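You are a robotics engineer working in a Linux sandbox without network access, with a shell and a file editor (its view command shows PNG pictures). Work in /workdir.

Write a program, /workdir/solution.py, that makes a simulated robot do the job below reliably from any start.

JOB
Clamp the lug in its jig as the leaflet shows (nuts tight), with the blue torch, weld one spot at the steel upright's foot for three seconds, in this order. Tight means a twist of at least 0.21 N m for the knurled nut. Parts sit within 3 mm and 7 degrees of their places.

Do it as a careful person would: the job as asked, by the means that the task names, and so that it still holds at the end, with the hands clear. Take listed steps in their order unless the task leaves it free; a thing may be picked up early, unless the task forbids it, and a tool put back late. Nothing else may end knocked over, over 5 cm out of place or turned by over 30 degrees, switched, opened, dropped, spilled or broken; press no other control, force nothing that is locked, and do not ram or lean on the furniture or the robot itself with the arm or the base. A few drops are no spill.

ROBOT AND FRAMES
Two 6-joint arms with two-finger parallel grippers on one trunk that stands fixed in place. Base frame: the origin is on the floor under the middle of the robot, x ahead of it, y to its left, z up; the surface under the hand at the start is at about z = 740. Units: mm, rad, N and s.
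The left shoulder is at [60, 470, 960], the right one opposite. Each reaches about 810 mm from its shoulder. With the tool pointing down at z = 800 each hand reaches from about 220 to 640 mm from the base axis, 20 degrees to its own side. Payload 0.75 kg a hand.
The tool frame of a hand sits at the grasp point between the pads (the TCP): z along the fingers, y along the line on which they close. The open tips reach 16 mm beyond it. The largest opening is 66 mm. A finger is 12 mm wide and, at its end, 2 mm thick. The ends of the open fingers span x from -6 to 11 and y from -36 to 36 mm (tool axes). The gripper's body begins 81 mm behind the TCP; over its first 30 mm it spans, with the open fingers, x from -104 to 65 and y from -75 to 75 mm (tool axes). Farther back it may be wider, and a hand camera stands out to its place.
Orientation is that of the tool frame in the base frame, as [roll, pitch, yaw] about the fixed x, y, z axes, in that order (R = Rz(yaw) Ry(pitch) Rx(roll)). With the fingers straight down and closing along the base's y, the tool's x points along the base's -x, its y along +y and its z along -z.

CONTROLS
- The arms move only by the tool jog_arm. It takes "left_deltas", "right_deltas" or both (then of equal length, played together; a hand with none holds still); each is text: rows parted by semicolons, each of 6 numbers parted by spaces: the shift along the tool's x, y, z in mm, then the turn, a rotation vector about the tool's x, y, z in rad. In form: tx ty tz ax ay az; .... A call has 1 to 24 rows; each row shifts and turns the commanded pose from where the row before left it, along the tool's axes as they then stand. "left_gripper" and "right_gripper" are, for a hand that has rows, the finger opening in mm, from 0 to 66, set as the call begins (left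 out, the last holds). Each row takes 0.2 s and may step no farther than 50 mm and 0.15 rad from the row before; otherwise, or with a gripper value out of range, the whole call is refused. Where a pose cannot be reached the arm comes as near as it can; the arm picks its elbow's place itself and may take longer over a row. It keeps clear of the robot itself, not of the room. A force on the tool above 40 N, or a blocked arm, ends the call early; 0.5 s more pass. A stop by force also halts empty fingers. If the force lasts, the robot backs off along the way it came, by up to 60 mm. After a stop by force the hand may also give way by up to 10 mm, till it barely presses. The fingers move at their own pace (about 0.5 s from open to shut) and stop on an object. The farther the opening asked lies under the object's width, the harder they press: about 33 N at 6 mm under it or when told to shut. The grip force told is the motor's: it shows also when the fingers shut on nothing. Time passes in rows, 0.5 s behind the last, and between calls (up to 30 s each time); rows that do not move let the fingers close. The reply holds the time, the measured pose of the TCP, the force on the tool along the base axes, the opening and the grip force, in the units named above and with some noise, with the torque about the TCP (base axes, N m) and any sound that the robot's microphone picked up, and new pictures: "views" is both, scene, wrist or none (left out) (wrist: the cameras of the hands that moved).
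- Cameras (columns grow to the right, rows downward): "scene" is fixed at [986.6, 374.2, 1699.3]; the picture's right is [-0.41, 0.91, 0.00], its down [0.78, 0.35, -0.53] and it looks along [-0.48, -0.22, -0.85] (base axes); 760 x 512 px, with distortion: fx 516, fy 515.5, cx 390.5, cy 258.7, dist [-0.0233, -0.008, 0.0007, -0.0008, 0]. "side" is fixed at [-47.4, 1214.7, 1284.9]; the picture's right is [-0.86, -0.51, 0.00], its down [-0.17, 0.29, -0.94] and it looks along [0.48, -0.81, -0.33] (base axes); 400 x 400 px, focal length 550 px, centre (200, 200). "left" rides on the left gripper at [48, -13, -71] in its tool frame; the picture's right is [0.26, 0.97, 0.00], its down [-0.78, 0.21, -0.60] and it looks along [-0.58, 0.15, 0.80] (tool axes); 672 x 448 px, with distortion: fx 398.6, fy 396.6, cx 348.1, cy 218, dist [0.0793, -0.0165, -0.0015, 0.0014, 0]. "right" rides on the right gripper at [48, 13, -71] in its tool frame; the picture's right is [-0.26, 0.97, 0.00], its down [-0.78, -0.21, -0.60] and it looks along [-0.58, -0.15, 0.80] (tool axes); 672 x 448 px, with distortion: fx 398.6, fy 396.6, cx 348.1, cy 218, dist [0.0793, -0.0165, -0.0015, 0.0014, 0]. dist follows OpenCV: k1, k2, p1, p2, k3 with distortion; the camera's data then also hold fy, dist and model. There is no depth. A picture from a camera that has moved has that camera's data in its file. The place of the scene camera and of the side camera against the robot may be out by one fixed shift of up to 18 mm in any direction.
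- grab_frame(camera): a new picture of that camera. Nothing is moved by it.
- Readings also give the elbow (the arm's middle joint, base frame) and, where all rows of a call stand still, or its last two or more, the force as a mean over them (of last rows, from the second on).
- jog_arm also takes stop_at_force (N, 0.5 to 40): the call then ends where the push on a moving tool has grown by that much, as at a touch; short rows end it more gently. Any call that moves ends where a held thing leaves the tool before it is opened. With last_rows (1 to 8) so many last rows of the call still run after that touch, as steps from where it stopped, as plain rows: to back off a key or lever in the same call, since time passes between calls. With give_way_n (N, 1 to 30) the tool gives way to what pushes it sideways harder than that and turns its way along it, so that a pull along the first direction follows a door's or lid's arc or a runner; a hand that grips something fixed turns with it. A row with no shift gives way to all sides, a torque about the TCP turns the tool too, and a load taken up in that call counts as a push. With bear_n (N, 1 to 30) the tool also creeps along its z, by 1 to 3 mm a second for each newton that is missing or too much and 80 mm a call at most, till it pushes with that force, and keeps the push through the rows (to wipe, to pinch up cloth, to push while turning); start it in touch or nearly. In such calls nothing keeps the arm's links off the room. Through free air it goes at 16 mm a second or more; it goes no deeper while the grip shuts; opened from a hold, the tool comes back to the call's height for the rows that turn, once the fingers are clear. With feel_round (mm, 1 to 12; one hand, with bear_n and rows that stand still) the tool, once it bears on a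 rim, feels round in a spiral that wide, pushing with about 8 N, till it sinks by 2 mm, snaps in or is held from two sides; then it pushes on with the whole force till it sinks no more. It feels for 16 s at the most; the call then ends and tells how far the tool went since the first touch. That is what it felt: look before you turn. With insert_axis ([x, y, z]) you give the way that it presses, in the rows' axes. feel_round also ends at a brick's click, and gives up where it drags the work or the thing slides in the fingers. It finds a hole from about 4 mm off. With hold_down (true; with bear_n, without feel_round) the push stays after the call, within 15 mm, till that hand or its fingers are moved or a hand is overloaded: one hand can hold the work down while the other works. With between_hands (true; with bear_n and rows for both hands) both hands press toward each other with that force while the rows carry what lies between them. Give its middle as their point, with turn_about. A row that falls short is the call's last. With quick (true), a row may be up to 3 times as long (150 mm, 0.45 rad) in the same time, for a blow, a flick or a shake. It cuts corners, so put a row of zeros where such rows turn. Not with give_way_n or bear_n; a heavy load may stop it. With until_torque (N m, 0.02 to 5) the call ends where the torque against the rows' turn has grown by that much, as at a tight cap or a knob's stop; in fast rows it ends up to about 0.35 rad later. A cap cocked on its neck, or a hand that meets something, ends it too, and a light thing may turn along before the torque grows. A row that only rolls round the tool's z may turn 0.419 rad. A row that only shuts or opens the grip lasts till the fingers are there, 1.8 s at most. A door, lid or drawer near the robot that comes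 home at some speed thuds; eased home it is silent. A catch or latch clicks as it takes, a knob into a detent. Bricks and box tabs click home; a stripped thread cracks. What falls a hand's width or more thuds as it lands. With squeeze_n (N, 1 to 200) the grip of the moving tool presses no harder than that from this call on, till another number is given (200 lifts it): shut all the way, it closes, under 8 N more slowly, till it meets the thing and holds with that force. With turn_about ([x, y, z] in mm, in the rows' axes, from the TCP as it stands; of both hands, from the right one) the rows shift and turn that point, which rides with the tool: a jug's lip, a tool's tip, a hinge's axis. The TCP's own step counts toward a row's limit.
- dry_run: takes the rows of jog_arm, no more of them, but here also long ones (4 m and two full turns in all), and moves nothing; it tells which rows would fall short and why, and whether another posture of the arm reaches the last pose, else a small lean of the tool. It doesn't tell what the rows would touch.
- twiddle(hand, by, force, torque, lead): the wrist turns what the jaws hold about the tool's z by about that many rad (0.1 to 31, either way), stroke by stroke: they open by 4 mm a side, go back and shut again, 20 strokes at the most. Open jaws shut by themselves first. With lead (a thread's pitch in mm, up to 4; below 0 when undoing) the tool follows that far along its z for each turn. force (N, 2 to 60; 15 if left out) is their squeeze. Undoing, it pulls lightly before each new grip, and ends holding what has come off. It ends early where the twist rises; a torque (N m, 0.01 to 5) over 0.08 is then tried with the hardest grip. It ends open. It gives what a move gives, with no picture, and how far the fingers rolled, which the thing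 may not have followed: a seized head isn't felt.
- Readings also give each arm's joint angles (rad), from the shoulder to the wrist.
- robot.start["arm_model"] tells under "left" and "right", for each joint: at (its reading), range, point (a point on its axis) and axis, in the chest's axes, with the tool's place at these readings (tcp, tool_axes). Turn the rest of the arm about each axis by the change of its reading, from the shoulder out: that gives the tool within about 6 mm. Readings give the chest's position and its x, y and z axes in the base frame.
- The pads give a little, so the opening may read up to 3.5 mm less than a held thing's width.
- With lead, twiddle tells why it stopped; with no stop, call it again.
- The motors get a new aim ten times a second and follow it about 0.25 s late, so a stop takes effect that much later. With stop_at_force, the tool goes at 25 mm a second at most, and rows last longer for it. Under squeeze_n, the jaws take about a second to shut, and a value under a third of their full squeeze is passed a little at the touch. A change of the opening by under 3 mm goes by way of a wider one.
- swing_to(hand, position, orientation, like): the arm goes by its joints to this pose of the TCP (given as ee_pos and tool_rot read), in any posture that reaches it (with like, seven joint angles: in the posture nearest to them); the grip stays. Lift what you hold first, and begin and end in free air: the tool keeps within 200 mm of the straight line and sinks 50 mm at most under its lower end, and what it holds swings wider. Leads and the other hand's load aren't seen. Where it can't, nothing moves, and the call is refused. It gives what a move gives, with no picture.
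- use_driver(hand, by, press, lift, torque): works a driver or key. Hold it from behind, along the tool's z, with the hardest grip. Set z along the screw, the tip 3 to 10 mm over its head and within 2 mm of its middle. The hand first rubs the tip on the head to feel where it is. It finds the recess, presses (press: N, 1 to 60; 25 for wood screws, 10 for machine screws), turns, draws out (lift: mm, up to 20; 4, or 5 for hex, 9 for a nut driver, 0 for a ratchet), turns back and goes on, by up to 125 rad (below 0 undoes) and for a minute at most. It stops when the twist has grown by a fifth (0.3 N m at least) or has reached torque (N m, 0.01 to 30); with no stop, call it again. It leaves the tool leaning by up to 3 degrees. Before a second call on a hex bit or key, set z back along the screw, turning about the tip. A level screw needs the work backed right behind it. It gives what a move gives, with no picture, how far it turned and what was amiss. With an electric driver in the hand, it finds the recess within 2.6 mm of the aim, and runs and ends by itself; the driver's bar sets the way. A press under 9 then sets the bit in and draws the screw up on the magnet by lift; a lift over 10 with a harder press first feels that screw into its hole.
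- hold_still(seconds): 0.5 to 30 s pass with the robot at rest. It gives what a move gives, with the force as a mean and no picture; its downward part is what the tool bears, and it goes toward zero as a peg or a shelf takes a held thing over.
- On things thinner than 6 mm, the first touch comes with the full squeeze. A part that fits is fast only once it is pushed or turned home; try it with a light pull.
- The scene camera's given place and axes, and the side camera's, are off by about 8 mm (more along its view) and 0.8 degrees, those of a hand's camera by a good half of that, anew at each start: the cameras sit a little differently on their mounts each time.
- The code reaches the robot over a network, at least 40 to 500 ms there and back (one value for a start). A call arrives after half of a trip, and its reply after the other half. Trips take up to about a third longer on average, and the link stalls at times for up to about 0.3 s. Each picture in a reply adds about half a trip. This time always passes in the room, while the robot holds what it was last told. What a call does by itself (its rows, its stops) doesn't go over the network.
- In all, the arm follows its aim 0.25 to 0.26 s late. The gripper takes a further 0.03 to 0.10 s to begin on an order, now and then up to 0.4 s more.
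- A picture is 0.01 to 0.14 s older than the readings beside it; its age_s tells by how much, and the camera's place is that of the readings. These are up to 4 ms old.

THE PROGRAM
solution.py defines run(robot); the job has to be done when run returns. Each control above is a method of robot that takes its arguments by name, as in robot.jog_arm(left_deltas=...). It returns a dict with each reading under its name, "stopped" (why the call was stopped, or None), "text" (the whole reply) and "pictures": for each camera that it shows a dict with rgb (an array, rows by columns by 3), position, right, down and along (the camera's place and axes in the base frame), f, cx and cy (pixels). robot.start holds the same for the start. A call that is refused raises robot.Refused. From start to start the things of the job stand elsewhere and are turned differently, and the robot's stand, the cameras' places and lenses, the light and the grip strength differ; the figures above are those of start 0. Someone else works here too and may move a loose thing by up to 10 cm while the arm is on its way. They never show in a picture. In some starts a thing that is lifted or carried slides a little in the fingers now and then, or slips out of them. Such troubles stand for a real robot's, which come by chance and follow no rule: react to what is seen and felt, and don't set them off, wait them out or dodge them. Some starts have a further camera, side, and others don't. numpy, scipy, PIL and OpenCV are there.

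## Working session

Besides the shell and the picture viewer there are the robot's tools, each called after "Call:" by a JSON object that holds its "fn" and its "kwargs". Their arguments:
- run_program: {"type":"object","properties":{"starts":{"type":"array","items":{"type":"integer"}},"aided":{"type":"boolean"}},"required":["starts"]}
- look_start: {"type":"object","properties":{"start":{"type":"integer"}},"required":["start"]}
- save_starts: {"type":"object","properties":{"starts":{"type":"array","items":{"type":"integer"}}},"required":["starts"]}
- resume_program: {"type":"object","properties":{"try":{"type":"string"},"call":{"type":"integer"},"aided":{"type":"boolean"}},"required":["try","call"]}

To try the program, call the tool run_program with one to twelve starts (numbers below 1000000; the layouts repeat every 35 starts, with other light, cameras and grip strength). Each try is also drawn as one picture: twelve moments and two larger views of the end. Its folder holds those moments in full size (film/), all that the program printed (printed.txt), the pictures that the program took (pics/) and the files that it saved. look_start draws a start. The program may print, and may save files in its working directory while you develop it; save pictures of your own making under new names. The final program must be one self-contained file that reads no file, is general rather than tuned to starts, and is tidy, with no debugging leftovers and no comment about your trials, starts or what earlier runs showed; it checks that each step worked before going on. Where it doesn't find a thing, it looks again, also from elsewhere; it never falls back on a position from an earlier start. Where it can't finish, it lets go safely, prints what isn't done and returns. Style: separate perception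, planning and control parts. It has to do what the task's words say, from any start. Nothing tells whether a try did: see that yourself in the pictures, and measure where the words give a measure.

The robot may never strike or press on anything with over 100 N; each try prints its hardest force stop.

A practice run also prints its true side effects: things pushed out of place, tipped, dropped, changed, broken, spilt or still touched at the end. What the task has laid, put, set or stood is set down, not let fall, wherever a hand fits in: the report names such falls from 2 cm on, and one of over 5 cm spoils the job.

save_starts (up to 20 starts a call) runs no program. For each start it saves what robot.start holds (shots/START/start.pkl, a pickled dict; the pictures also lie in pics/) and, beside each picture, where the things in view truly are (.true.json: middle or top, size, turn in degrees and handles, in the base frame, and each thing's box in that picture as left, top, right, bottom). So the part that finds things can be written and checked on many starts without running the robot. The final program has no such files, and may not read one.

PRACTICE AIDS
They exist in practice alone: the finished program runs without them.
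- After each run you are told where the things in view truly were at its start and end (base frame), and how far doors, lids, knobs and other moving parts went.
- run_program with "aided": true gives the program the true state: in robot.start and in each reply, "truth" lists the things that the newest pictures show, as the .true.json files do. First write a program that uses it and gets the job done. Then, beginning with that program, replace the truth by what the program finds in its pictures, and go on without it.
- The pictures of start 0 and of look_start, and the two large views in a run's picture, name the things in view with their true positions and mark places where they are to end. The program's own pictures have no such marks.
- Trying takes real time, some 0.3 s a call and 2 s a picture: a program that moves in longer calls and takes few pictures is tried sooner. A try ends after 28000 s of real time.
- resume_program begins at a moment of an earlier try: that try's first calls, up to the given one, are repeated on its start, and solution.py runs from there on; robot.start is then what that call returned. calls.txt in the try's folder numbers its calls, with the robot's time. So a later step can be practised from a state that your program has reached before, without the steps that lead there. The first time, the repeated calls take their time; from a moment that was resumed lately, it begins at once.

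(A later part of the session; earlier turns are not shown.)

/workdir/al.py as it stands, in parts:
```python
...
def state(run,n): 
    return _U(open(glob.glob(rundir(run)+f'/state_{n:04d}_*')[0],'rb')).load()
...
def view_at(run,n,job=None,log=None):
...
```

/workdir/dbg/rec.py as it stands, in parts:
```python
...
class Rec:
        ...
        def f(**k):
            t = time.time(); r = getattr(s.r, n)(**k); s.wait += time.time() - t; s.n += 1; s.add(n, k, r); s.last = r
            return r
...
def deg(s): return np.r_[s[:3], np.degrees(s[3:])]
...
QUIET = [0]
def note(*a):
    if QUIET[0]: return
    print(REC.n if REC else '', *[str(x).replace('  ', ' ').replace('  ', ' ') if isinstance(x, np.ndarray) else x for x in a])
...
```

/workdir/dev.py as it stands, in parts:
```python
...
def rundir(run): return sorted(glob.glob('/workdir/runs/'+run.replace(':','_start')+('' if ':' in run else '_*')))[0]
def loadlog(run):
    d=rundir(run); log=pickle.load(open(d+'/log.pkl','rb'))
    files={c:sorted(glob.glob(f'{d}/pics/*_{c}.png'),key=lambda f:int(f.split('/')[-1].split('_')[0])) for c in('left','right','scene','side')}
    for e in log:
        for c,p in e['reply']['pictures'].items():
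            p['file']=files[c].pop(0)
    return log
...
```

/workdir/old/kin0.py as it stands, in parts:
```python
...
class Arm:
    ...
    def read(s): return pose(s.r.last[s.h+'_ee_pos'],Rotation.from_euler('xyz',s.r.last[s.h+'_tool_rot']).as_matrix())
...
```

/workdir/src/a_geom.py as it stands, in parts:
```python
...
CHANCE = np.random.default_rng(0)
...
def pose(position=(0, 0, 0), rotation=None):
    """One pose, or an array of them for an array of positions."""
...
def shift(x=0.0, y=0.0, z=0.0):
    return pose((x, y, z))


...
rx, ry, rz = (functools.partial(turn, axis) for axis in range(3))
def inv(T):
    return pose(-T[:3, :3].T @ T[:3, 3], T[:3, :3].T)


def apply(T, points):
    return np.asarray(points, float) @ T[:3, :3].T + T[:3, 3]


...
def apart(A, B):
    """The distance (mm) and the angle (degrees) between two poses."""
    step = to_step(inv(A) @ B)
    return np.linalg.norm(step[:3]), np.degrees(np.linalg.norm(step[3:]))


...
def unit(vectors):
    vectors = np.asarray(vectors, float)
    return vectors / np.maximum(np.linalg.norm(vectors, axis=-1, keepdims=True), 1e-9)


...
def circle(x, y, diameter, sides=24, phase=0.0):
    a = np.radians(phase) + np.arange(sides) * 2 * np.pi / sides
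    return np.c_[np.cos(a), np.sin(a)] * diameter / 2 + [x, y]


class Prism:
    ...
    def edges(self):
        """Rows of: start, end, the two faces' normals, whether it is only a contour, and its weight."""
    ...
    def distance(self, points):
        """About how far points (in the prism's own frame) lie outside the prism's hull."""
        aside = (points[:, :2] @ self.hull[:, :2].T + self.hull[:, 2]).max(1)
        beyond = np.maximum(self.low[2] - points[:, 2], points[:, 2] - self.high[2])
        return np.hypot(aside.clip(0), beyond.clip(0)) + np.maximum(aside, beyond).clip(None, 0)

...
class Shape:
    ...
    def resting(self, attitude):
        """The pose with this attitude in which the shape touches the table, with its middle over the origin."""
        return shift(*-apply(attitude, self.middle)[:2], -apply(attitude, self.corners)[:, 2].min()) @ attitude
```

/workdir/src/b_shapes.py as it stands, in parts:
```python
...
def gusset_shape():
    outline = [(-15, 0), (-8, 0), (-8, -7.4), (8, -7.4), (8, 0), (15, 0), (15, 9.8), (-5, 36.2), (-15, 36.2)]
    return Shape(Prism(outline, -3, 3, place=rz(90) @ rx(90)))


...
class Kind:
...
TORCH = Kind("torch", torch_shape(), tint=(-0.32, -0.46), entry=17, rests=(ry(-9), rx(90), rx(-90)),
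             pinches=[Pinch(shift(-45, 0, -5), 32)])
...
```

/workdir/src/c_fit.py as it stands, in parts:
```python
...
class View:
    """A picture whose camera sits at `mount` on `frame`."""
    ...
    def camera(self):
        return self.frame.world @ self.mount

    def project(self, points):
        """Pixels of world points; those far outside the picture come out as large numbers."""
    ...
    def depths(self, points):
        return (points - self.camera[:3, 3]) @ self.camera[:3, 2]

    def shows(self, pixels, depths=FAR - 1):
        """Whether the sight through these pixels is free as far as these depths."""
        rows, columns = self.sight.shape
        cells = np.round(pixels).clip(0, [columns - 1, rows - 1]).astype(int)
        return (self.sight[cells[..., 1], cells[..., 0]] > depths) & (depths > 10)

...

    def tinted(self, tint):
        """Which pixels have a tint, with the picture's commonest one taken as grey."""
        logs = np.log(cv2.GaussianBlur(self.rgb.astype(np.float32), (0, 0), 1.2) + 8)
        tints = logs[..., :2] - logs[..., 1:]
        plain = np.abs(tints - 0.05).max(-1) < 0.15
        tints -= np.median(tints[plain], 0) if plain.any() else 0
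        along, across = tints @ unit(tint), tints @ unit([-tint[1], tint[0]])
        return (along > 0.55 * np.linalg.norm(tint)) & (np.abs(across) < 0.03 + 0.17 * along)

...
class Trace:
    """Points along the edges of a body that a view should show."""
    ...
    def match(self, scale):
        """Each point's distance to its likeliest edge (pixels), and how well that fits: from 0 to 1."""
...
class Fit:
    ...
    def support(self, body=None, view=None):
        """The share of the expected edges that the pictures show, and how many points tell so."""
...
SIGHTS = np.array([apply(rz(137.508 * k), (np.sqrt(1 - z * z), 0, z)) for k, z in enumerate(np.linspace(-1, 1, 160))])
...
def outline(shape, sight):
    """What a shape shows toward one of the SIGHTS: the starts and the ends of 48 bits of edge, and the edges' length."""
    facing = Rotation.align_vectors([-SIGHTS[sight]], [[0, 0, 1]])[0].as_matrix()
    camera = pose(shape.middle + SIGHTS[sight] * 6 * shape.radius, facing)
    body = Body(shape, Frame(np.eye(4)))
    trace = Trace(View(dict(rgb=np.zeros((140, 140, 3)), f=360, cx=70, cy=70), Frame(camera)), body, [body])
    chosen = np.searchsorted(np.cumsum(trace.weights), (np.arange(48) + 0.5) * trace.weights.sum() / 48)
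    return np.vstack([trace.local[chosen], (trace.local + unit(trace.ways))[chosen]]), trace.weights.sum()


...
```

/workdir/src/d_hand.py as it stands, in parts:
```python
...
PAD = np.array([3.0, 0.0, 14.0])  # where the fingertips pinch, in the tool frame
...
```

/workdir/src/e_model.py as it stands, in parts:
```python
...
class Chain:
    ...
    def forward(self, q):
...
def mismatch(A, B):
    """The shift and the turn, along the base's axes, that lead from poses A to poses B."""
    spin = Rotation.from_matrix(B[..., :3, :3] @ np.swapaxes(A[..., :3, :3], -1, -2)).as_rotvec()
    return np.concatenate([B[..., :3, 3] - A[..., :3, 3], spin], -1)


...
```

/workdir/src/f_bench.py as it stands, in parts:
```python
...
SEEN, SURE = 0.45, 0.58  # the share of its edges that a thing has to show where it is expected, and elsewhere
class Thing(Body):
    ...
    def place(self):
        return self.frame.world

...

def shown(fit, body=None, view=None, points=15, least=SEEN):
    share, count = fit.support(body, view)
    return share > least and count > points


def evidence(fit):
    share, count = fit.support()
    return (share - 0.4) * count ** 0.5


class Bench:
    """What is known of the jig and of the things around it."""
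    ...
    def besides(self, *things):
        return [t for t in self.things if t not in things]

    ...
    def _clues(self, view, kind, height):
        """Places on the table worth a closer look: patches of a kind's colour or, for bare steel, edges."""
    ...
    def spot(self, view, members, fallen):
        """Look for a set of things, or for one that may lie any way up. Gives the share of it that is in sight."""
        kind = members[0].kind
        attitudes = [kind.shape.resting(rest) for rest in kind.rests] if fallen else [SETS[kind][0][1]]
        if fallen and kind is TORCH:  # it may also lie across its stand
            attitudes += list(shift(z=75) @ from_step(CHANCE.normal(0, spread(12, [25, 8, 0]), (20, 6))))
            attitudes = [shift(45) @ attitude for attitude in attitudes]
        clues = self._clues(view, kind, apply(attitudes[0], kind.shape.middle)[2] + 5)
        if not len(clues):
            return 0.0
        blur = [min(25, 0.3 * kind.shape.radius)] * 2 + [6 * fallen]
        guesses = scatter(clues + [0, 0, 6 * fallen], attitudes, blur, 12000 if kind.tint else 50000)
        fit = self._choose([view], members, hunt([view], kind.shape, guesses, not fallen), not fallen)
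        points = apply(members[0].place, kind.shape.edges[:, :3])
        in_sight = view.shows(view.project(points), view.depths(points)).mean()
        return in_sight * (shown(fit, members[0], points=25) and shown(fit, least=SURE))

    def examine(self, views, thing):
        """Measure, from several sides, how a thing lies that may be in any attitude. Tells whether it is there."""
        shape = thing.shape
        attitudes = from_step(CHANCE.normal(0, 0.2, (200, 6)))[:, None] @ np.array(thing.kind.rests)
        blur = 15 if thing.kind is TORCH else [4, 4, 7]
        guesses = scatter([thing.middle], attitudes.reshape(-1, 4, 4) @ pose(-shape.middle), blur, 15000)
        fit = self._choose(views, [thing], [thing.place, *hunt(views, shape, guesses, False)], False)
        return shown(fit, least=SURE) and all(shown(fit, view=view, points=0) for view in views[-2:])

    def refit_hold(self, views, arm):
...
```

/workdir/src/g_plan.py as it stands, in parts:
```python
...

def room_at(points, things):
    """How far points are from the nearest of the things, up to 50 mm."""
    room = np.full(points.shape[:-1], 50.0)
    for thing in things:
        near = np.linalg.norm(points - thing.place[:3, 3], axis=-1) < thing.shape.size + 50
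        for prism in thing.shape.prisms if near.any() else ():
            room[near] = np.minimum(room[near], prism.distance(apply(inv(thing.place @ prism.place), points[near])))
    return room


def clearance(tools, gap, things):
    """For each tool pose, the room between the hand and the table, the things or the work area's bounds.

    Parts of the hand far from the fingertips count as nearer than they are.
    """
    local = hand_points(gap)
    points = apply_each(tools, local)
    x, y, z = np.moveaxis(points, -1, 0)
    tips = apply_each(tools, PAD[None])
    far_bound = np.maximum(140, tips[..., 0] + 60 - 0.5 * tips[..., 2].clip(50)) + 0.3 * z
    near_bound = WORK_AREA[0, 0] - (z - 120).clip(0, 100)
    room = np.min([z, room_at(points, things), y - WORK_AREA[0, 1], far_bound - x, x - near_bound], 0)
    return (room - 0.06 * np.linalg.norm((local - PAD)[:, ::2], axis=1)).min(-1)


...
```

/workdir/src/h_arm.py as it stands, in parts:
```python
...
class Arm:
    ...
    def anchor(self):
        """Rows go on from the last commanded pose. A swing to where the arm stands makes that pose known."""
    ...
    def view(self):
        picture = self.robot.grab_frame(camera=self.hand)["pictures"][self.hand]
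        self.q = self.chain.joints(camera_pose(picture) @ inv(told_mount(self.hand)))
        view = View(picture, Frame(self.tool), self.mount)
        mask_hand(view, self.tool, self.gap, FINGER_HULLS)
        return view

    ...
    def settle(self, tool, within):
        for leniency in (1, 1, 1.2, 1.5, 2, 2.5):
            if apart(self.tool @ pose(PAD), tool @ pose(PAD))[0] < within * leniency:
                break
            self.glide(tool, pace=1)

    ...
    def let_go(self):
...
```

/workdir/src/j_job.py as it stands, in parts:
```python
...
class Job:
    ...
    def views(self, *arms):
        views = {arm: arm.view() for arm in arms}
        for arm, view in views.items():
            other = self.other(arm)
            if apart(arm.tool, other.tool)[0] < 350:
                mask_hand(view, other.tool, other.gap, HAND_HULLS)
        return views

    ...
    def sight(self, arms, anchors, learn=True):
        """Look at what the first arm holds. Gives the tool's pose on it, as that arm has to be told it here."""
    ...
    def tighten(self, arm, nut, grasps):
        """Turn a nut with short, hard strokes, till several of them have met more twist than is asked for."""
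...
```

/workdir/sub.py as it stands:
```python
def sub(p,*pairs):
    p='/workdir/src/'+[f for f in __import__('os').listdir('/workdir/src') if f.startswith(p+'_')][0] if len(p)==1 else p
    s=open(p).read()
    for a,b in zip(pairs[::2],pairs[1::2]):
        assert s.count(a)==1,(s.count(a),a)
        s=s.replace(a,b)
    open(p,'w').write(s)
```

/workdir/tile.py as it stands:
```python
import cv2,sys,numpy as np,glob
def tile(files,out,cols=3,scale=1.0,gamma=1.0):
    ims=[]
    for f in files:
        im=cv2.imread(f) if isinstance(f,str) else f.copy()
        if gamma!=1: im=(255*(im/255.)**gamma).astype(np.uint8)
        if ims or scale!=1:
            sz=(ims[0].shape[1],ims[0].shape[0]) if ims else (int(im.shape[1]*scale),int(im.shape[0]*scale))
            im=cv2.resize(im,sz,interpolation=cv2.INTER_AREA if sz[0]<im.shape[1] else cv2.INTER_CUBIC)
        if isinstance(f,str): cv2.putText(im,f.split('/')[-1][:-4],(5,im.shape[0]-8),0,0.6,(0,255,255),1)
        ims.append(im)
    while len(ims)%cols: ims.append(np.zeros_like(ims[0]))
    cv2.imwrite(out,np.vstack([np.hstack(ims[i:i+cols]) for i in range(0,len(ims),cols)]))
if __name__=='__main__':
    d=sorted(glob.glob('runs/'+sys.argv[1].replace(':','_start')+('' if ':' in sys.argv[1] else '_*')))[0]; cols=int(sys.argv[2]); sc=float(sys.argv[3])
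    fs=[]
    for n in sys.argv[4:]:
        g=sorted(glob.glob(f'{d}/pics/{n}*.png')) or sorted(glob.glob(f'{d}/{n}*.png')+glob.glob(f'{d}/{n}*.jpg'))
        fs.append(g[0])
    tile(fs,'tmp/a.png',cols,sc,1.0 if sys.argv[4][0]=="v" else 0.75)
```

```bash
cd /workdir; cat > tmp/x.py <<'EOF'
from al import *
log=loadlog('033:1051'); ch=CAL['right'].chain
L=[e for e in log if e.get('ctl') and e['ctl']['hand']=='right']
for e in L[::16]+[e for e in L if 560<e['n']<574]:
    c=e['ctl']; print(e['n'],int(c['free']),c['q'],deg(mismatch(ch.forward(c['command']),ch.forward(c['q']))),len(e['args'].get('right_deltas','').split(';')))
print([e['reply']['text'] for e in log if e['n']==570][0][:600])
EOF
python3 - < tmp/x.py
```

```text
4 1 [0.75 0.76 0.71 0.22 1.31 2.56] [ -0.26  -4.83 -12.77  -1.51   1.17  -0.03] 20
137 1 [0.89 1.08 1.08 0.65 0.56 2.1 ] [ -3.96  -6.7  -24.02  -1.59   1.47  -0.02] 3
176 0 [ 0.85  1.24  0.64 -0.52  0.96 -2.03] [-5.24 -1.48 -9.38 -1.05  1.25  0.15] 5
224 0 [ 0.86  1.27  0.64 -0.56  0.94 -2.01] [ -4.22  -3.92 -11.84  -1.11   1.31  -0.21] 5
302 1 [0.61 1.06 0.88 0.55 0.63 2.35] [  0.19  -2.36 -10.12  -0.67   1.17  -0.09] 4
340 1 [ 0.53  1.31  0.52  0.74  0.98 -1.26] [ -7.15   0.2  -16.82  -1.16   1.94   0.17] 19
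360 0 [ 0.86  1.35  0.45 -0.64  1.05  1.21] [ -1.13  -8.02 -16.41  -1.75   1.74  -0.05] 16
380 1 [ 0.53  1.32  0.53  0.75  0.97 -1.28] [ -6.64   0.51 -30.3   -1.57   2.51   0.38] 3
401 1 [ 0.53  1.32  0.53  0.75  0.97 -1.28] [ -6.11  -0.32 -29.46  -1.65   2.47   0.29] 3
423 0 [ 0.86  1.36  0.44 -0.63  1.05  1.2 ] [ -0.94  -5.95 -13.91  -1.59   1.67  -0.11] 16
446 1 [ 0.53  1.32  0.53  0.75  0.97 -1.28] [ -7.11   1.25 -16.18  -1.14   2.2    0.14] 19
463 1 [ 0.76  1.14  0.9  -0.49  0.51  0.73] [ -4.81  -5.53 -16.09  -1.28   1.76  -0.07] 2
482 1 [ 0.66  1.12  0.94  0.33  0.42 -0.42] [ -8.22  -0.71 -17.8   -1.1    2.1   -0.14] 8
505 1 [0.64 1.04 0.89 0.7  1.25 1.43] [-4.06  1.96 -8.56 -0.78  1.15  0.64] 5
539 1 [ 0.87  1.17  0.64  0.04  1.37 -1.35] [ -3.14  -4.96 -24.2   -2.12   1.98  -0.37] 4
567 1 [ 0.87  1.18  0.64  0.04  1.36 -1.36] [ -1.91  -3.3  -26.05  -2.06   1.87  -0.24] 4
597 0 [0.85 1.18 0.64 0.04 1.36 1.25] [ -2.82   1.42 -28.5   -1.92   1.96   0.83] 2
625 0 [0.85 1.19 0.63 0.03 1.35 1.25] [  5.91  -1.1  -27.65  -1.91   1.38   0.07] 2
652 1 [ 0.86  1.21  0.58  0.04  1.37 -0.21] [  1.3    4.4  -16.63  -1.14   1.48   0.67] 15
668 1 [ 0.86  1.19  0.61  0.04  1.37 -0.19] [  3.94  -0.41 -24.03  -1.83   1.88  -0.65] 8
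686 0 [0.86 1.19 0.62 0.04 1.37 0.2 ] [  1.82   5.45 -25.1   -1.33   1.59   1.39] 2
706 1 [ 0.03 -0.14  2.09 -0.    1.19 -0.19] [  7.78   7.59 -10.32   0.19   1.35   0.5 ] 19
917 0 [ 0.12  0.72  1.35  0.35  1.08 -1.62] [ -4.79   7.19 -34.18  -0.22   4.01   0.35] 13
972 1 [ 0.12  0.76  1.36  0.34  1.05 -1.62] [ -5.15   6.91 -18.3   -0.46   2.8   -0.07] 4
563 0 [0.85 1.18 0.64 0.04 1.36 1.25] [ -5.76  -1.74 -26.73  -2.19   2.27   0.67] 2
565 1 [ 0.87  1.18  0.63  0.04  1.36 -1.35] [ -0.48  -2.32 -26.1   -1.84   1.85  -0.81] 5
566 1 [ 0.87  1.18  0.64  0.04  1.35 -1.35] [ -1.07  -2.31 -26.23  -1.71   1.64  -0.72] 5
567 1 [ 0.87  1.18  0.64  0.04  1.36 -1.36] [ -1.91  -3.3  -26.05  -2.06   1.87  -0.24] 4
570 0 [0.85 1.18 0.64 0.04 1.36 1.25] [ -3.92  -0.57 -26.41  -1.94   1.93   0.37] 2
572 1 [ 0.87  1.18  0.63  0.04  1.36 -1.35] [ -1.1   -2.4  -25.98  -1.96   1.89  -0.44] 5
573 1 [ 0.87  1.18  0.63  0.04  1.36 -1.35] [ -1.56  -1.95 -25.28  -1.99   1.94  -0.45] 3
time: 1090.8
left_ee_pos: [306.5, 472.5, 972.3]
left_tool_rot: [-3.138, 0.002, -1.669]
left_force: [-0.8, 0.0, -0.3]
left_moment: [-0.01, 0.05, 0.02]
left_finger_gap: 65.9
left_finger_force: 0.1
left_joint angles: [-0.01, -0.328, 0.0, 2.208, 0.0, 1.258, 1.463]
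left_elbow: [20.0, 470.0, 1262.9]
right_ee_pos: [427.7, -37.5, 806.1]
right_tool_rot: [-3.124, -0.043, 2.735]
right_force: [5.6, 6.9, 0.0]
right_moment: [0.13, 0.03, 0.1]
right_finger_gap: 28.8
right_finger_force: 6.9
right_joint angles: [0.853, 0.981, 0.0, 0.833, 0.038, 1.36, 1.25]
right_elbow: [245.9, -257.0, 1078.0]
right joints allow
```

```bash
cd /workdir; cat src/a_geom.py | sed -n 1,184p | grep -n "def \|class " ; sed -n '/^class Prism/,$p' src/a_geom.py
```

```text
23:def pose(position=(0, 0, 0), rotation=None):
32:def shift(x=0.0, y=0.0, z=0.0):
36:def turns(axis, angles):
47:def turn(axis, degrees):
54:def inv(T):
58:def apply(T, points):
62:def apply_each(poses, points):
66:def to_step(T):
71:def from_step(step):
76:def apart(A, B):
82:def bearing(vector):
86:def wrap(degrees):
90:def unit(vectors):
95:def spread(mm, degrees):
100:def rectangle(x, y, length, width):
104:def circle(x, y, diameter, sides=24, phase=0.0):
109:class Prism:
114:    def __init__(self, outline, z0, z1, holes=(), place=np.eye(4), top=1.0, foot=1.0, sides=1.0):
125:    def edges(self):
142:    def holds(self, points):
149:    def distance(self, points):
155:    def hides(self, eye, points):
169:class Shape:
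172:    def __init__(self, *prisms, lines=()):
181:    def resting(self, attitude):
class Prism:
    """An anticlockwise outline with holes, drawn out from z0 to z1 in the frame `place`."""

    CELL = 0.25

    def __init__(self, outline, z0, z1, holes=(), place=np.eye(4), top=1.0, foot=1.0, sides=1.0):
        self.rings = [np.asarray(outline, float)] + [np.asarray(h, float)[::-1] for h in holes]
        self.place, self.hull = place, ConvexHull(self.rings[0]).equations
        self.trust = (top, foot, sides)
        self.low = np.r_[self.rings[0].min(0), z0]
        self.high = np.r_[self.rings[0].max(0), z1]
        size = np.ceil((self.high - self.low)[1::-1] / self.CELL).astype(int) + 1
        filled = np.zeros(size, np.uint8)
        cv2.fillPoly(filled, [np.round((r - self.low[:2]) / self.CELL).astype(np.int32) for r in self.rings], 1)
        self.filled = cv2.erode(filled, np.ones((3, 3), np.uint8), borderValue=0) > 0

    def edges(self):
        """Rows of: start, end, the two faces' normals, whether it is only a contour, and its weight."""
        rows, up = [], np.array([0.0, 0.0, 1.0])
        top, foot, sides = self.trust
        for ring in self.rings:
            corners = np.c_[ring, np.zeros(len(ring))]
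            normals = np.cross(unit(np.roll(corners, -1, 0) - corners), up)
            for a, b, n, before in zip(corners, np.roll(corners, -1, 0), normals, np.roll(normals, 1, 0)):
                low, high = up * self.low[2], up * self.high[2]
                rows.append(np.r_[a + high, b + high, n, up, 0, top])
                rows.append(np.r_[a + low, b + low, n, -up, 0, foot])
                rows.append(np.r_[a + low, a + high, n, before, n @ before > 0.95, sides])
        rows = np.array([row for row in rows if row[13] > 0]).reshape(-1, 14)
        for k in range(0, 12, 3):
            rows[:, k:k + 3] = rows[:, k:k + 3] @ self.place[:3, :3].T + self.place[:3, 3] * (k < 6)
        return rows

    def holds(self, points):
        """Which points (in the prism's own frame) lie in its material."""
        inside = np.all((points > self.low + 0.1) & (points < self.high - 0.1), axis=-1)
        cells = np.round((points[inside][:, :2] - self.low[:2]) / self.CELL).astype(int)
        inside[inside] = self.filled[cells[:, 1], cells[:, 0]]
        return inside

    def distance(self, points):
        """About how far points (in the prism's own frame) lie outside the prism's hull."""
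        aside = (points[:, :2] @ self.hull[:, :2].T + self.hull[:, 2]).max(1)
        beyond = np.maximum(self.low[2] - points[:, 2], points[:, 2] - self.high[2])
        return np.hypot(aside.clip(0), beyond.clip(0)) + np.maximum(aside, beyond).clip(None, 0)

    def hides(self, eye, points):
        """Which points the prism hides from the eye."""
        back = inv(self.place)
        eye, points = apply(back, eye), apply(back, points)
        ways = eye - points + 1e-9
        a, b = (self.low - points) / ways, (self.high - points) / ways
        first, last = np.minimum(a, b).max(1).clip(0), np.maximum(a, b).min(1).clip(None, 1)
        hidden = last > first + 1e-4
        if hidden.any():
            t = first[hidden, None] + (last - first)[hidden, None] * np.linspace(0.03, 0.97, 14)
            hidden[hidden] = self.holds(points[hidden, None] + t[..., None] * ways[hidden, None]).any(1)
        return hidden


class Shape:
    """A rigid thing made of prisms, and of lines that show from every side."""

    def __init__(self, *prisms, lines=()):
        self.prisms = prisms
        self.edges = np.vstack([p.edges() for p in prisms] + [np.r_[a, b, 0, 0, 1, 0, 0, -1, 0, 1] for a, b in lines])
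        self.corners = np.unique(self.edges[:, :6].reshape(-1, 3), axis=0)
        self.corners = self.corners[ConvexHull(self.corners).vertices]
        self.size = np.linalg.norm(self.corners, axis=1).max()
        self.middle = (self.corners.min(0) + self.corners.max(0)) / 2
        self.radius = np.linalg.norm(self.corners - self.middle, axis=1).max()

    def resting(self, attitude):
        """The pose with this attitude in which the shape touches the table, with its middle over the origin."""
        return shift(*-apply(attitude, self.middle)[:2], -apply(attitude, self.corners)[:, 2].min()) @ attitude
```

```bash
cd /workdir; cat > tmp/x.py <<'EOF'
from sub import sub
sub('b','twins=(shift(), rz(180)), rests=(shift(), rx(90)),','twins=(shift(), rz(180)), rests=(shift(), rx(90), ry(111)),',
'''GUSSET = Kind("gusset", gusset_shape(), entry=7.3, caught=4, aside=9, rests=(shift(), ry(90), ry(-90), rx(90)),
''','''GUSSET = Kind("gusset", gusset_shape(), entry=7.3, caught=4, aside=9,
              rests=(shift(), ry(90), ry(-90), rx(90), rx(-127)),
''')
sub('h','''        self.heading, self.trim, self.play = np.zeros(6), np.zeros(6), self.PLAY.copy()
        self.anchor()''','''        self.anchor()''',
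'''        self.command, self.wanted, self.heading, self.adrift = self.q.copy(), self.q.copy(), np.zeros(6), True
''','''        self.command, self.wanted, self.adrift = self.q.copy(), self.q.copy(), True
        self.heading, self.trim, self.play = np.zeros(6), np.zeros(6), self.PLAY.copy()
''',
'''    def settle(self, tool, within):
        for leniency in (1, 1, 1.2, 1.5, 2, 2.5):
            if apart(self.tool @ pose(PAD), tool @ pose(PAD))[0] < within * leniency:''','''    def settle(self, tool, within):
        """Creep up on a tool pose till the fingertips are there, or bear on something."""
        for leniency in (1, 1, 1.2, 1.5, 2, 2.5):
            if apart(self.tool @ pose(PAD), tool @ pose(PAD))[0] < within * leniency or self.force[2] > 12:''')
sub('j','''        self.tighten(arm, nut, grasps)
        arm.let_go()
''','''        self.tighten(arm, nut, grasps)
        arm.let_go()
        arm.anchor()
''')
EOF
python3 - < tmp/x.py; cat > tmp/sp.py <<'EOF'
from al import *
import re,os; from al import _U
import al; al.QUIET[0]=1
for run,n0,n1,kind in eval(os.environ['C']):
    log=loadlog(run); job=state(run,n0); th=job.at_work; b=job.bench; b.things=b.besides(th); th.kind=globals()[kind.upper()]
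    tr=[t for e in log if n0<e['n']<n1 for t in e['reply'].get('truth',[]) if t['name'].endswith(kind) and t['tilt']>5][-1]; c=np.array(tr['centre'])-job.jig_at
    ns=[int(l.split()[0]) for l in open(rundir(run)+'/printed.txt') if re.match(r"\d+ choose %s .*\['[^,]*'\] "%kind,l) and n0<int(l.split()[0])<n1]
    print('--',run,c,tr['yaw'],tr['tilt']); k=0
    for n in ns:
        v=view_at(run,n,job,log); vis=v.shows(v.project(c[None]),v.depths(c[None]))[0]
        if vis and k<4:
            k+=1; t=time.time(); s=b.spot(v,[th],True); print(n,v.project(c[None])[0].round(),'d %.0f'%np.linalg.norm(v.camera[:3,3]-c),'share %.2f'%s,(th.middle-c).round(),'tilt %.0f'%np.degrees(np.arccos(th.place[2,2])),'%.0fs'%(time.time()-t))
EOF
C="[('034:1088',109,540,'upright'),('034:1096',126,550,'upright'),('034:1105',196,630,'upright'),('034:1111',108,208,'upright'),('034:1102',131,238,'upright'),('034:1086',116,407,'upright'),('034:1095',107,203,'upright'),('034:1087',158,249,'gusset')]" python3 - < tmp/sp.py
```

```text
-- 034:1088 [-121.  167.   27.] -158.0 111
122 [333. 310.] d 258 share 1.00 [-1. -1. -4.] tilt 104 3s
132 [307. 423.] d 290 share 0.82 [-7.  0.  1.] tilt 119 2s
151 [355. 199.] d 240 share 1.00 [-4. -3.  4.] tilt 14 2s
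160 [205. 293.] d 247 share 1.00 [  70. -108.  -35.] tilt 20 2s
-- 034:1096 [146. 389.  41.] -57.0 50
137 [347. 124.] d 207 share 1.00 [-62.  72.  21.] tilt 5 2s
147 [284. 283.] d 200 share 1.00 [ 17. -47.  25.] tilt 6 2s
157 [466. 136.] d 227 share 1.00 [-66.  83.  18.] tilt 9 2s
167 [367.  23.] d 213 share 0.96 [-89.  11.  23.] tilt 26 2s
-- 034:1105 [ 17. 240.  27.] -166.0 111
218 [293. 372.] d 268 share 0.96 [92. 74. -5.] tilt 102 2s
228 [385. 306.] d 261 share 1.00 [ 52. 116.  30.] tilt 9 2s
238 [293. 141.] d 223 share 0.91 [36. 48. 14.] tilt 120 2s
247 [221. 262.] d 242 share 1.00 [-40.  66.  20.] tilt 16 2s
-- 034:1111 [150. 443.  40.] 12.0 16
120 [333.   4.] d 212 share 1.00 [-17. -54.  32.] tilt 16 4s
130 [269. 130.] d 206 share 1.00 [-16. -59.  26.] tilt 10 2s
140 [457.  85.] d 224 share 1.00 [-18. -37.  34.] tilt 21 3s
171 [409.  97.] d 216 share 1.00 [-33.  35.  32.] tilt 11 3s
-- 034:1102 [ 79. 342.  41.] 26.0 62
143 [246. 134.] d 212 share 1.00 [-41. -40.  24.] tilt 28 2s
152 [383. 274.] d 210 share 1.00 [73. -1.  6.] tilt 120 2s
162 [375. 201.] d 219 share 1.00 [65. 12. 25.] tilt 21 3s
191 [366. 201.] d 216 share 1.00 [52. 39.  9.] tilt 87 2s
-- 034:1086 [241. 173.   3.] 57.0 90
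367 [ 8. 39.] d 346 share 1.00 [-178.  162.   51.] tilt 94 2s
399 [101.  58.] d 320 share 1.00 [-150.  -14.   44.] tilt 4 2s
-- 034:1095 [ 69. 428.  23.] 71.0 90
118 [274. 364.] d 268 share 0.93 [ 72. -77.  54.] tilt 95 2s
195 [340. 230.] d 239 share 1.00 [25. 54. 14.] tilt 6 2s
-- 034:1087 [  4. 183.  15.] -30.0 90
170 [386. 184.] d 246 share 1.00 [ 34. -11. -19.] tilt 132 2s
179 [351. 290.] d 263 share 1.00 [49. -9.  4.] tilt 129 2s
199 [406.  18.] d 243 share 0.78 [-1. -1. -3.] tilt 91 2s
210 [266. 157.] d 235 share 1.00 [  25. -109.   18.] tilt 109 2s
```

```bash
cd /workdir; cat > tmp/x.py <<'EOF'
from sub import sub
sub('c','''    def tinted(self, tint):''','''    def discount(self, bodies):
        """Keep the edges of known bodies out of the hunts in this view."""
        known = np.zeros(self.sight.shape, np.uint8)
        for pixel in np.vstack([Trace(self, body, bodies).pixels for body in bodies]):
            cv2.circle(known, np.round(pixel).astype(int), 6, 1, -1)
        self.sight = np.minimum(self.sight, self.FAR - np.float32(0.5) * known)

    def tinted(self, tint):''')
sub('f','''        clues = self._clues(view''','''        if fallen and not kind.tint:
            view.discount(self.things)
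        clues = self._clues(view''')
EOF
python3 - < tmp/x.py; export C="[('034:1088',109,540,'upright'),('034:1096',126,550,'upright'),('034:1105',196,630,'upright'),('034:1111',108,208,'upright'),('034:1102',131,238,'upright'),('034:1095',107,203,'upright'),('034:1087',158,249,'gusset')]"; python3 - < tmp/sp.py
```

```text
-- 034:1088 [-121.  167.   27.] -158.0 111
122 [333. 310.] d 258 share 1.00 [-12.  -4.  -9.] tilt 116 3s
132 [307. 423.] d 290 share 0.84 [-7.  1. -9.] tilt 112 2s
151 [355. 199.] d 240 share 1.00 [-2. -2. -4.] tilt 105 2s
160 [205. 293.] d 247 share 1.00 [-2. -0. -3.] tilt 111 2s
-- 034:1096 [146. 389.  41.] -57.0 50
137 [347. 124.] d 207 share 1.00 [-26.  31.  -7.] tilt 119 3s
147 [284. 283.] d 200 share 1.00 [49.  9. 20.] tilt 99 3s
157 [466. 136.] d 227 share 0.96 [-32.  36.   7.] tilt 11 3s
167 [367.  23.] d 213 share 1.00 [-99.   4.  -5.] tilt 12 2s
-- 034:1105 [ 17. 240.  27.] -166.0 111
218 [293. 372.] d 268 share 0.87 [-24. -10.  -3.] tilt 109 2s
228 [385. 306.] d 261 share 1.00 [33. 43.  3.] tilt 3 2s
238 [293. 141.] d 223 share 0.88 [-27.  44.  26.] tilt 7 2s
247 [221. 262.] d 242 share 1.00 [-4. -3.  0.] tilt 111 2s
-- 034:1111 [150. 443.  40.] 12.0 16
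120 [333.   4.] d 212 share 1.00 [-31.   1.  25.] tilt 106 2s
130 [269. 130.] d 206 share 0.89 [-74.  27. -25.] tilt 15 2s
140 [457.  85.] d 224 share 1.00 [-74.  27. -19.] tilt 7 2s
171 [409.  97.] d 216 share 1.00 [-83.  24. -16.] tilt 12 2s
-- 034:1102 [ 79. 342.  41.] 26.0 62
143 [246. 134.] d 212 share 0.00 [-45. -47.  -4.] tilt 4 2s
152 [383. 274.] d 210 share 1.00 [71.  6. 30.] tilt 8 2s
162 [375. 201.] d 219 share 0.99 [-14.  77. -18.] tilt 9 2s
191 [366. 201.] d 216 share 1.00 [ -5.   3. -11.] tilt 69 2s
-- 034:1095 [ 69. 428.  23.] 71.0 90
118 [274. 364.] d 268 share 1.00 [-4.  3. -2.] tilt 89 2s
195 [340. 230.] d 239 share 1.00 [-8. -0. -4.] tilt 89 2s
-- 034:1087 [  4. 183.  15.] -30.0 90
170 [386. 184.] d 246 share 1.00 [ -5.  -5. -17.] tilt 87 2s
179 [351. 290.] d 263 share 1.00 [-3. -1. -3.] tilt 89 2s
199 [406.  18.] d 243 share 0.78 [-1. -1. -4.] tilt 91 2s
210 [266. 157.] d 235 share 1.00 [ -2.   0. -12.] tilt 88 2s
```

```bash
cd /workdir; cat > tmp/x.py <<'EOF'
from al import *
import al; al.QUIET[0]=1
ims=[]
for run,n0,n in (('034:1111',108,140),('034:1105',196,228),('034:1102',131,152),('034:1096',126,147)):
    log=loadlog(run); job=state(run,n0); th=job.at_work; b=job.bench; b.things=b.besides(th)
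    v=view_at(run,n,job,log); b.spot(v,[th],True)
    im=(255*(v.rgb[:,:,::-1]/255.)**.75).astype(np.uint8).copy(); m=v.sight==View.FAR-.5; im[m]=im[m]*[1,1,.7]
    for p in Trace(v,th,[th]).pixels: cv2.circle(im,p.round().astype(int),1,(255,0,255),-1)
    ims.append(im)
tile(ims,'tmp/a.png',2,1)
EOF
python3 - < tmp/x.py
```

```text
(no output)
```

View /workdir/tmp/a.png

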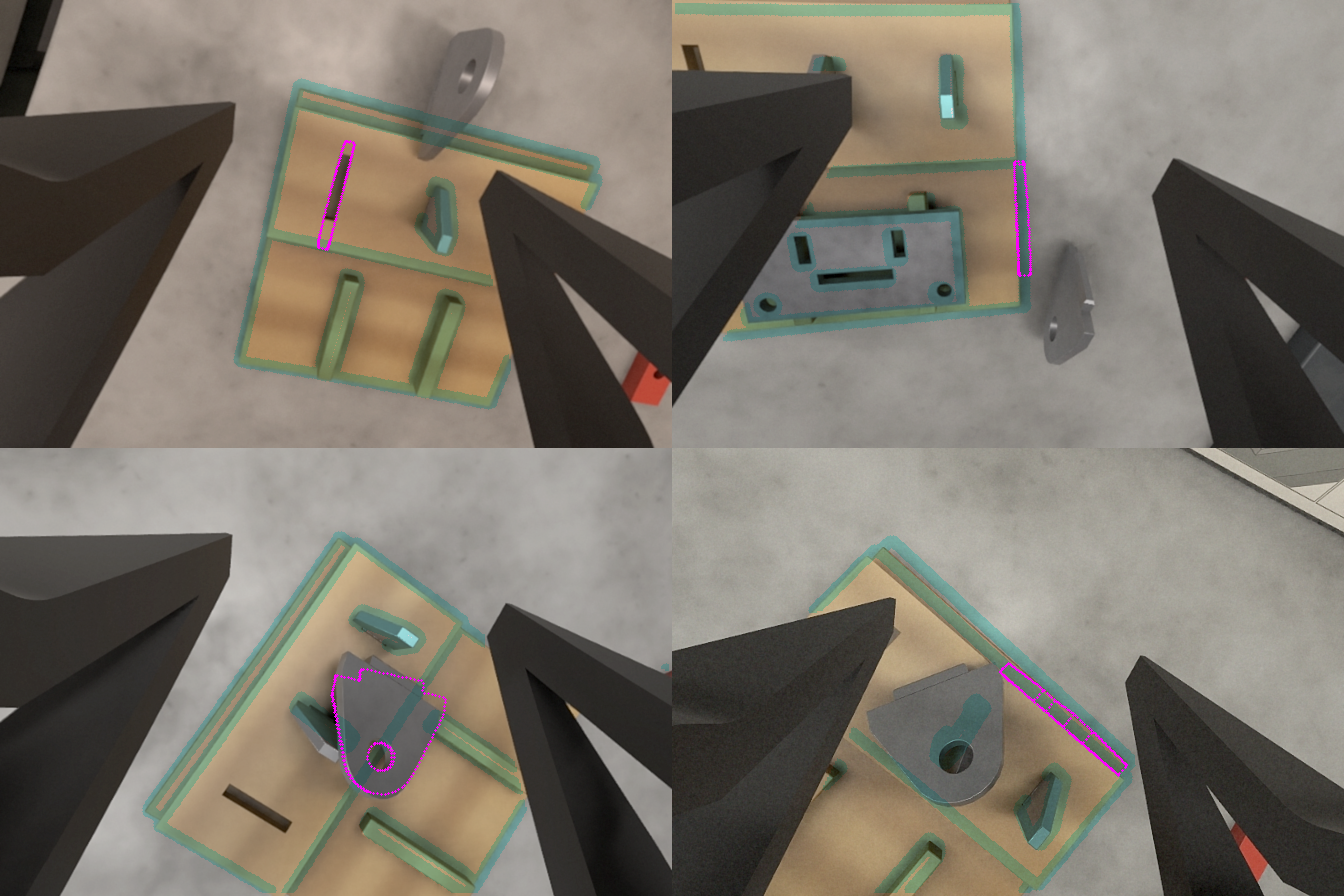

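```bash
cd /workdir; cat > tmp/x.py <<'EOF'
from sub import sub
sub('c','''    """What a shape shows toward one of the SIGHTS: the starts and the ends of 48 bits of edge, and the edges' length."""
''','''    """What a shape shows toward one of the SIGHTS: the starts and ends of 48 bits of edge, and the edges' length.

    A mere sliver would fit any straight edge, so its length doesn't count.
    """
''','''    return np.vstack([trace.local[chosen], (trace.local + unit(trace.ways))[chosen]]), trace.weights.sum()
''','''    broad = np.linalg.eigvalsh(np.cov(trace.pixels.T))[0] ** 0.5 * shape.radius / 60 > 4.6
    return np.vstack([trace.local[chosen], (trace.local + unit(trace.ways))[chosen]]), trace.weights.sum() * broad
''')
sub('f','''        if fallen and not kind.tint:
            view.discount(self.things)
''','''        if fallen and not kind.tint:  # a thin part may also lean on others
            leaning = pose(np.zeros((300, 3)), Rotation.random(300, CHANCE).as_matrix())
            attitudes = 100 * attitudes + [shift(z=8) @ kind.shape.resting(attitude) for attitude in leaning]
            view.discount(self.things)
''',
'''        return shown(fit, least=SURE) and all(shown(fit, view=view, points=0) for view in views[-2:])
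''','''        points = apply(thing.place, shape.edges[:, :3])
        hover = min(points[:, 2].min(), room_at(points, self.besides(thing)).min()) * (thing.kind is not TORCH)
        note("hover %.1f" % hover)  #DBG
        return -7 < hover < 12 and shown(fit, least=SURE) and all(shown(fit, view=view, points=0) for view in views[-2:])
''',
'''def shown(fit''','''def room_at(points, things):
    """How far points are from the nearest of the things, up to 50 mm."""
    room = np.full(points.shape[:-1], 50.0)
    for thing in things:
        near = np.linalg.norm(points - thing.place[:3, 3], axis=-1) < thing.shape.size + 50
        for prism in thing.shape.prisms if near.any() else ():
            room[near] = np.minimum(room[near], prism.distance(apply(inv(thing.place @ prism.place), points[near])))
    return room


def shown(fit''')
s=open('src/g_plan.py').read(); a=s.index('def room_at'); b=s.index('def clearance'); open('src/g_plan.py','w').write(s[:a]+s[b:])
EOF
python3 - < tmp/x.py; sed -n 20,31p src/a_geom.py; export C="[('034:1088',109,540,'upright'),('034:1096',126,550,'upright'),('034:1105',196,630,'upright'),('034:1111',108,208,'upright'),('034:1102',131,238,'upright'),('034:1095',107,203,'upright'),('034:1087',158,249,'gusset')]"; python3 - < tmp/sp.py; ./pr 034:1102 238 238
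```

```text
# Geometry: poses are 4 x 4 matrices, lengths are in mm
# ======================================================================================

def pose(position=(0, 0, 0), rotation=None):
    """One pose, or an array of them for an array of positions."""
    T = np.zeros(np.shape(position)[:-1] + (4, 4)) + np.eye(4)
    T[..., :3, 3] = position
    if rotation is not None:
        T[..., :3, :3] = rotation
    return T


-- 034:1088 [-121.  167.   27.] -158.0 111
122 [333. 310.] d 258 share 1.00 [-11.  -5.  -8.] tilt 116 2s
132 [307. 423.] d 290 share 0.47 [-2.  1. 10.] tilt 30 2s
151 [355. 199.] d 240 share 1.00 [-94.  65.  35.] tilt 55 2s
160 [205. 293.] d 247 share 1.00 [-38.   1.  33.] tilt 38 2s
-- 034:1096 [146. 389.  41.] -57.0 50
137 [347. 124.] d 207 share 1.00 [-25.  33.  31.] tilt 7 3s
147 [284. 283.] d 200 share 1.00 [50.  7. 12.] tilt 97 2s
157 [466. 136.] d 227 share 1.00 [-1.  1. -3.] tilt 50 2s
167 [367.  23.] d 213 share 0.83 [-2.  2. -1.] tilt 49 2s
-- 034:1105 [ 17. 240.  27.] -166.0 111
218 [293. 372.] d 268 share 0.91 [96. 72.  5.] tilt 48 2s
228 [385. 306.] d 261 share 1.00 [33. 43. 11.] tilt 10 2s
238 [293. 141.] d 223 share 1.00 [ -45. -155.   20.] tilt 92 2s
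247 [221. 262.] d 242 share 1.00 [-4. -3.  0.] tilt 111 2s
-- 034:1111 [150. 443.  40.] 12.0 16
120 [333.   4.] d 212 share 1.00 [-17. -55.  32.] tilt 10 2s
130 [269. 130.] d 206 share 1.00 [  77. -132.    2.] tilt 148 2s
140 [457.  85.] d 224 share 0.57 [-70. 177.  10.] tilt 150 2s
171 [409.  97.] d 216 share 0.63 [ 82. -78.  10.] tilt 131 2s
-- 034:1102 [ 79. 342.  41.] 26.0 62
143 [246. 134.] d 212 share 0.82 [-19.  73. -21.] tilt 98 2s
152 [383. 274.] d 210 share 1.00 [-4.  2. -4.] tilt 61 2s
162 [375. 201.] d 219 share 1.00 [-4.  1. -3.] tilt 61 3s
191 [366. 201.] d 216 share 1.00 [-3.  2. -3.] tilt 61 3s
-- 034:1095 [ 69. 428.  23.] 71.0 90
118 [274. 364.] d 268 share 1.00 [-4.  3. -2.] tilt 89 2s
195 [340. 230.] d 239 share 1.00 [-8. -0. -4.] tilt 89 2s
-- 034:1087 [  4. 183.  15.] -30.0 90
170 [386. 184.] d 246 share 0.48 [-177.  -42.   17.] tilt 119 2s
179 [351. 290.] d 263 share 1.00 [-2. -1. -2.] tilt 90 2s
199 [406.  18.] d 243 share 0.78 [-1. -1. -2.] tilt 91 2s
210 [266. 157.] d 235 share 0.41 [-182.  -17.   13.] tilt 50 2s
238 choose upright [-20.93 32.97 -20.02 69.78 57.19 114.86] [0.41 35, 0.95 21, 0.98 27] [-3.5 0.5 0. -0.1 -0.5 1.3 0.3 0.2 -2. 3.1 -3.3] TRUE [79. 342. 41.] 26.0 62
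== checkpoint recovered call 238 t=689
238 TROUBLE no hand can bring the upright to its seat
== checkpoint trouble call 238 t=693
== checkpoint recovered call 244 t=704
```

```bash
cd /workdir; cat > tmp/sp2.py <<'EOF'
from al import *
import re,os
import al; al.QUIET[0]=1
last={}
_c=Bench._choose
def ch(*a):
    last['fit']=f=_c(*a); return f
Bench._choose=ch
for run,n0,n1,kind in eval(os.environ['C']):
    log=loadlog(run); job=state(run,n0); th=job.at_work; b=job.bench; b.things=b.besides(th); th.kind=globals()[kind.upper()]
    tr=[t for e in log if n0<e['n']<n1 for t in e['reply'].get('truth',[]) if t['name'].endswith(kind) and t['tilt']>5][-1]; c=np.array(tr['centre'])-job.jig_at
    ns=[e['n'] for e in log if n0<e['n']<n1 and e['reply']['pictures']]
    print('--',run,c,tr['yaw'],tr['tilt']); k=0; out=[]
    for n in ns:
        if k>=14: break
        v=view_at(run,n,job,log); P=c+np.array([[0,0,0],[15,0,0],[-15,0,0],[0,15,0],[0,-15,0]]); vis=v.shows(v.project(P),v.depths(P)).all(); d=v.camera[:3,3]-c
        if vis and np.linalg.norm(d)<340:
            k+=1; s=b.spot(v,[th],True); f=last['fit']; out.append('%s el%.0f %.2f/%d e%.1f'%('OK ' if np.linalg.norm(th.middle-c)<20 else 'no ',np.degrees(np.arcsin(unit(d)[2])),*f.support(),evidence(f)))
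    print(' | '.join(sorted(out)))
EOF
(C="[('034:1088',109,540,'upright'),('034:1096',126,550,'upright'),('034:1105',196,630,'upright')]" OMP_NUM_THREADS=1 python3 - < tmp/sp2.py > tmp/o1.txt &  C="[('034:1111',108,208,'upright'),('034:1102',131,238,'upright'),('034:1095',107,203,'upright'),('034:1087',158,249,'gusset')]" OMP_NUM_THREADS=1 python3 - < tmp/sp2.py > tmp/o2.txt; wait); cat tmp/o1.txt tmp/o2.txt
```

```text
-- 034:1088 [-121.  167.   27.] -158.0 111
OK  el42 0.75/244 e5.4 | OK  el44 0.84/256 e7.1 | OK  el60 0.83/77 e3.8 | OK  el60 0.89/96 e4.9 | OK  el63 0.89/80 e4.4 | no  el35 0.69/70 e2.5 | no  el39 0.79/71 e3.3 | no  el39 0.82/92 e4.0 | no  el41 0.82/90 e4.0 | no  el50 0.82/47 e2.9 | no  el60 0.88/127 e5.4 | no  el63 0.73/124 e3.7 | no  el83 0.83/142 e5.1 | no  el84 0.82/109 e4.4
-- 034:1096 [146. 389.  41.] -57.0 50
OK  el33 0.70/146 e3.7 | OK  el83 0.86/134 e5.3 | no  el29 0.77/71 e3.2 | no  el32 0.76/80 e3.2 | no  el33 0.80/88 e3.7 | no  el36 0.68/161 e3.6 | no  el36 0.89/84 e4.5 | no  el40 0.92/107 e5.4 | no  el49 0.87/108 e4.9 | no  el62 0.93/74 e4.6 | no  el63 0.68/126 e3.1 | no  el66 0.88/101 e4.9 | no  el75 0.73/130 e3.7 | no  el79 0.88/138 e5.7
-- 034:1105 [ 17. 240.  27.] -166.0 111
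OK  el38 0.81/189 e5.6 | OK  el56 0.63/185 e3.1 | OK  el57 0.79/153 e4.9 | no  el43 0.82/104 e4.3 | no  el47 0.86/179 e6.2 | no  el49 0.76/65 e2.9 | no  el56 0.70/148 e3.6 | no  el59 0.66/75 e2.3 | no  el63 0.91/128 e5.7 | no  el64 0.72/142 e3.9 | no  el64 0.84/170 e5.7 | no  el67 0.89/105 e5.0 | no  el68 0.64/122 e2.7 | no  el83 0.92/188 e7.2
-- 034:1111 [150. 443.  40.] 12.0 16
no  el27 0.85/54 e3.3 | no  el28 0.71/91 e3.0 | no  el30 0.87/76 e4.1 | no  el34 0.88/78 e4.2 | no  el35 0.91/72 e4.3 | no  el37 0.79/111 e4.1 | no  el38 0.69/93 e2.8 | no  el42 0.90/107 e5.2 | no  el43 0.90/114 e5.3 | no  el44 0.93/99 e5.3 | no  el50 0.92/80 e4.7 | no  el71 0.62/104 e2.2 | no  el77 0.78/36 e2.3 | no  el78 0.82/148 e5.1
-- 034:1102 [ 79. 342.  41.] 26.0 62
OK  el68 0.85/179 e6.0 | OK  el73 0.89/169 e6.3 | OK  el74 0.86/183 e6.2 | OK  el75 0.79/220 e5.7 | OK  el76 0.79/182 e5.3 | OK  el81 0.77/179 e4.9 | no  el30 0.94/79 e4.8 | no  el32 0.87/74 e4.1 | no  el37 0.86/78 e4.1 | no  el37 0.94/58 e4.1 | no  el39 0.83/69 e3.6 | no  el41 0.89/82 e4.5 | no  el61 0.87/50 e3.3 | no  el77 0.94/98 e5.3
-- 034:1095 [ 69. 428.  23.] 71.0 90
OK  el57 0.82/167 e5.4 | OK  el68 0.85/114 e4.9 | OK  el70 0.83/151 e5.3 | no  el34 0.91/83 e4.7 | no  el40 0.82/111 e4.5 | no  el40 0.88/74 e4.2 | no  el41 0.77/105 e3.8 | no  el76 0.82/92 e4.1
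-- 034:1087 [  4. 183.  15.] -30.0 90
OK  el24 0.85/62 e3.6 | OK  el52 0.83/124 e4.9 | OK  el61 0.80/68 e3.3 | OK  el64 0.86/75 e4.0 | OK  el68 0.75/118 e3.8 | OK  el68 0.80/100 e4.0 | OK  el86 0.64/80 e2.2 | no  el44 0.66/42 e1.7 | no  el46 0.73/52 e2.4 | no  el49 0.78/77 e3.4 | no  el53 0.79/68 e3.3 | no  el73 0.62/56 e1.6 | no  el74 0.95/27 e2.9 | no  el83 0.89/34 e2.9
```

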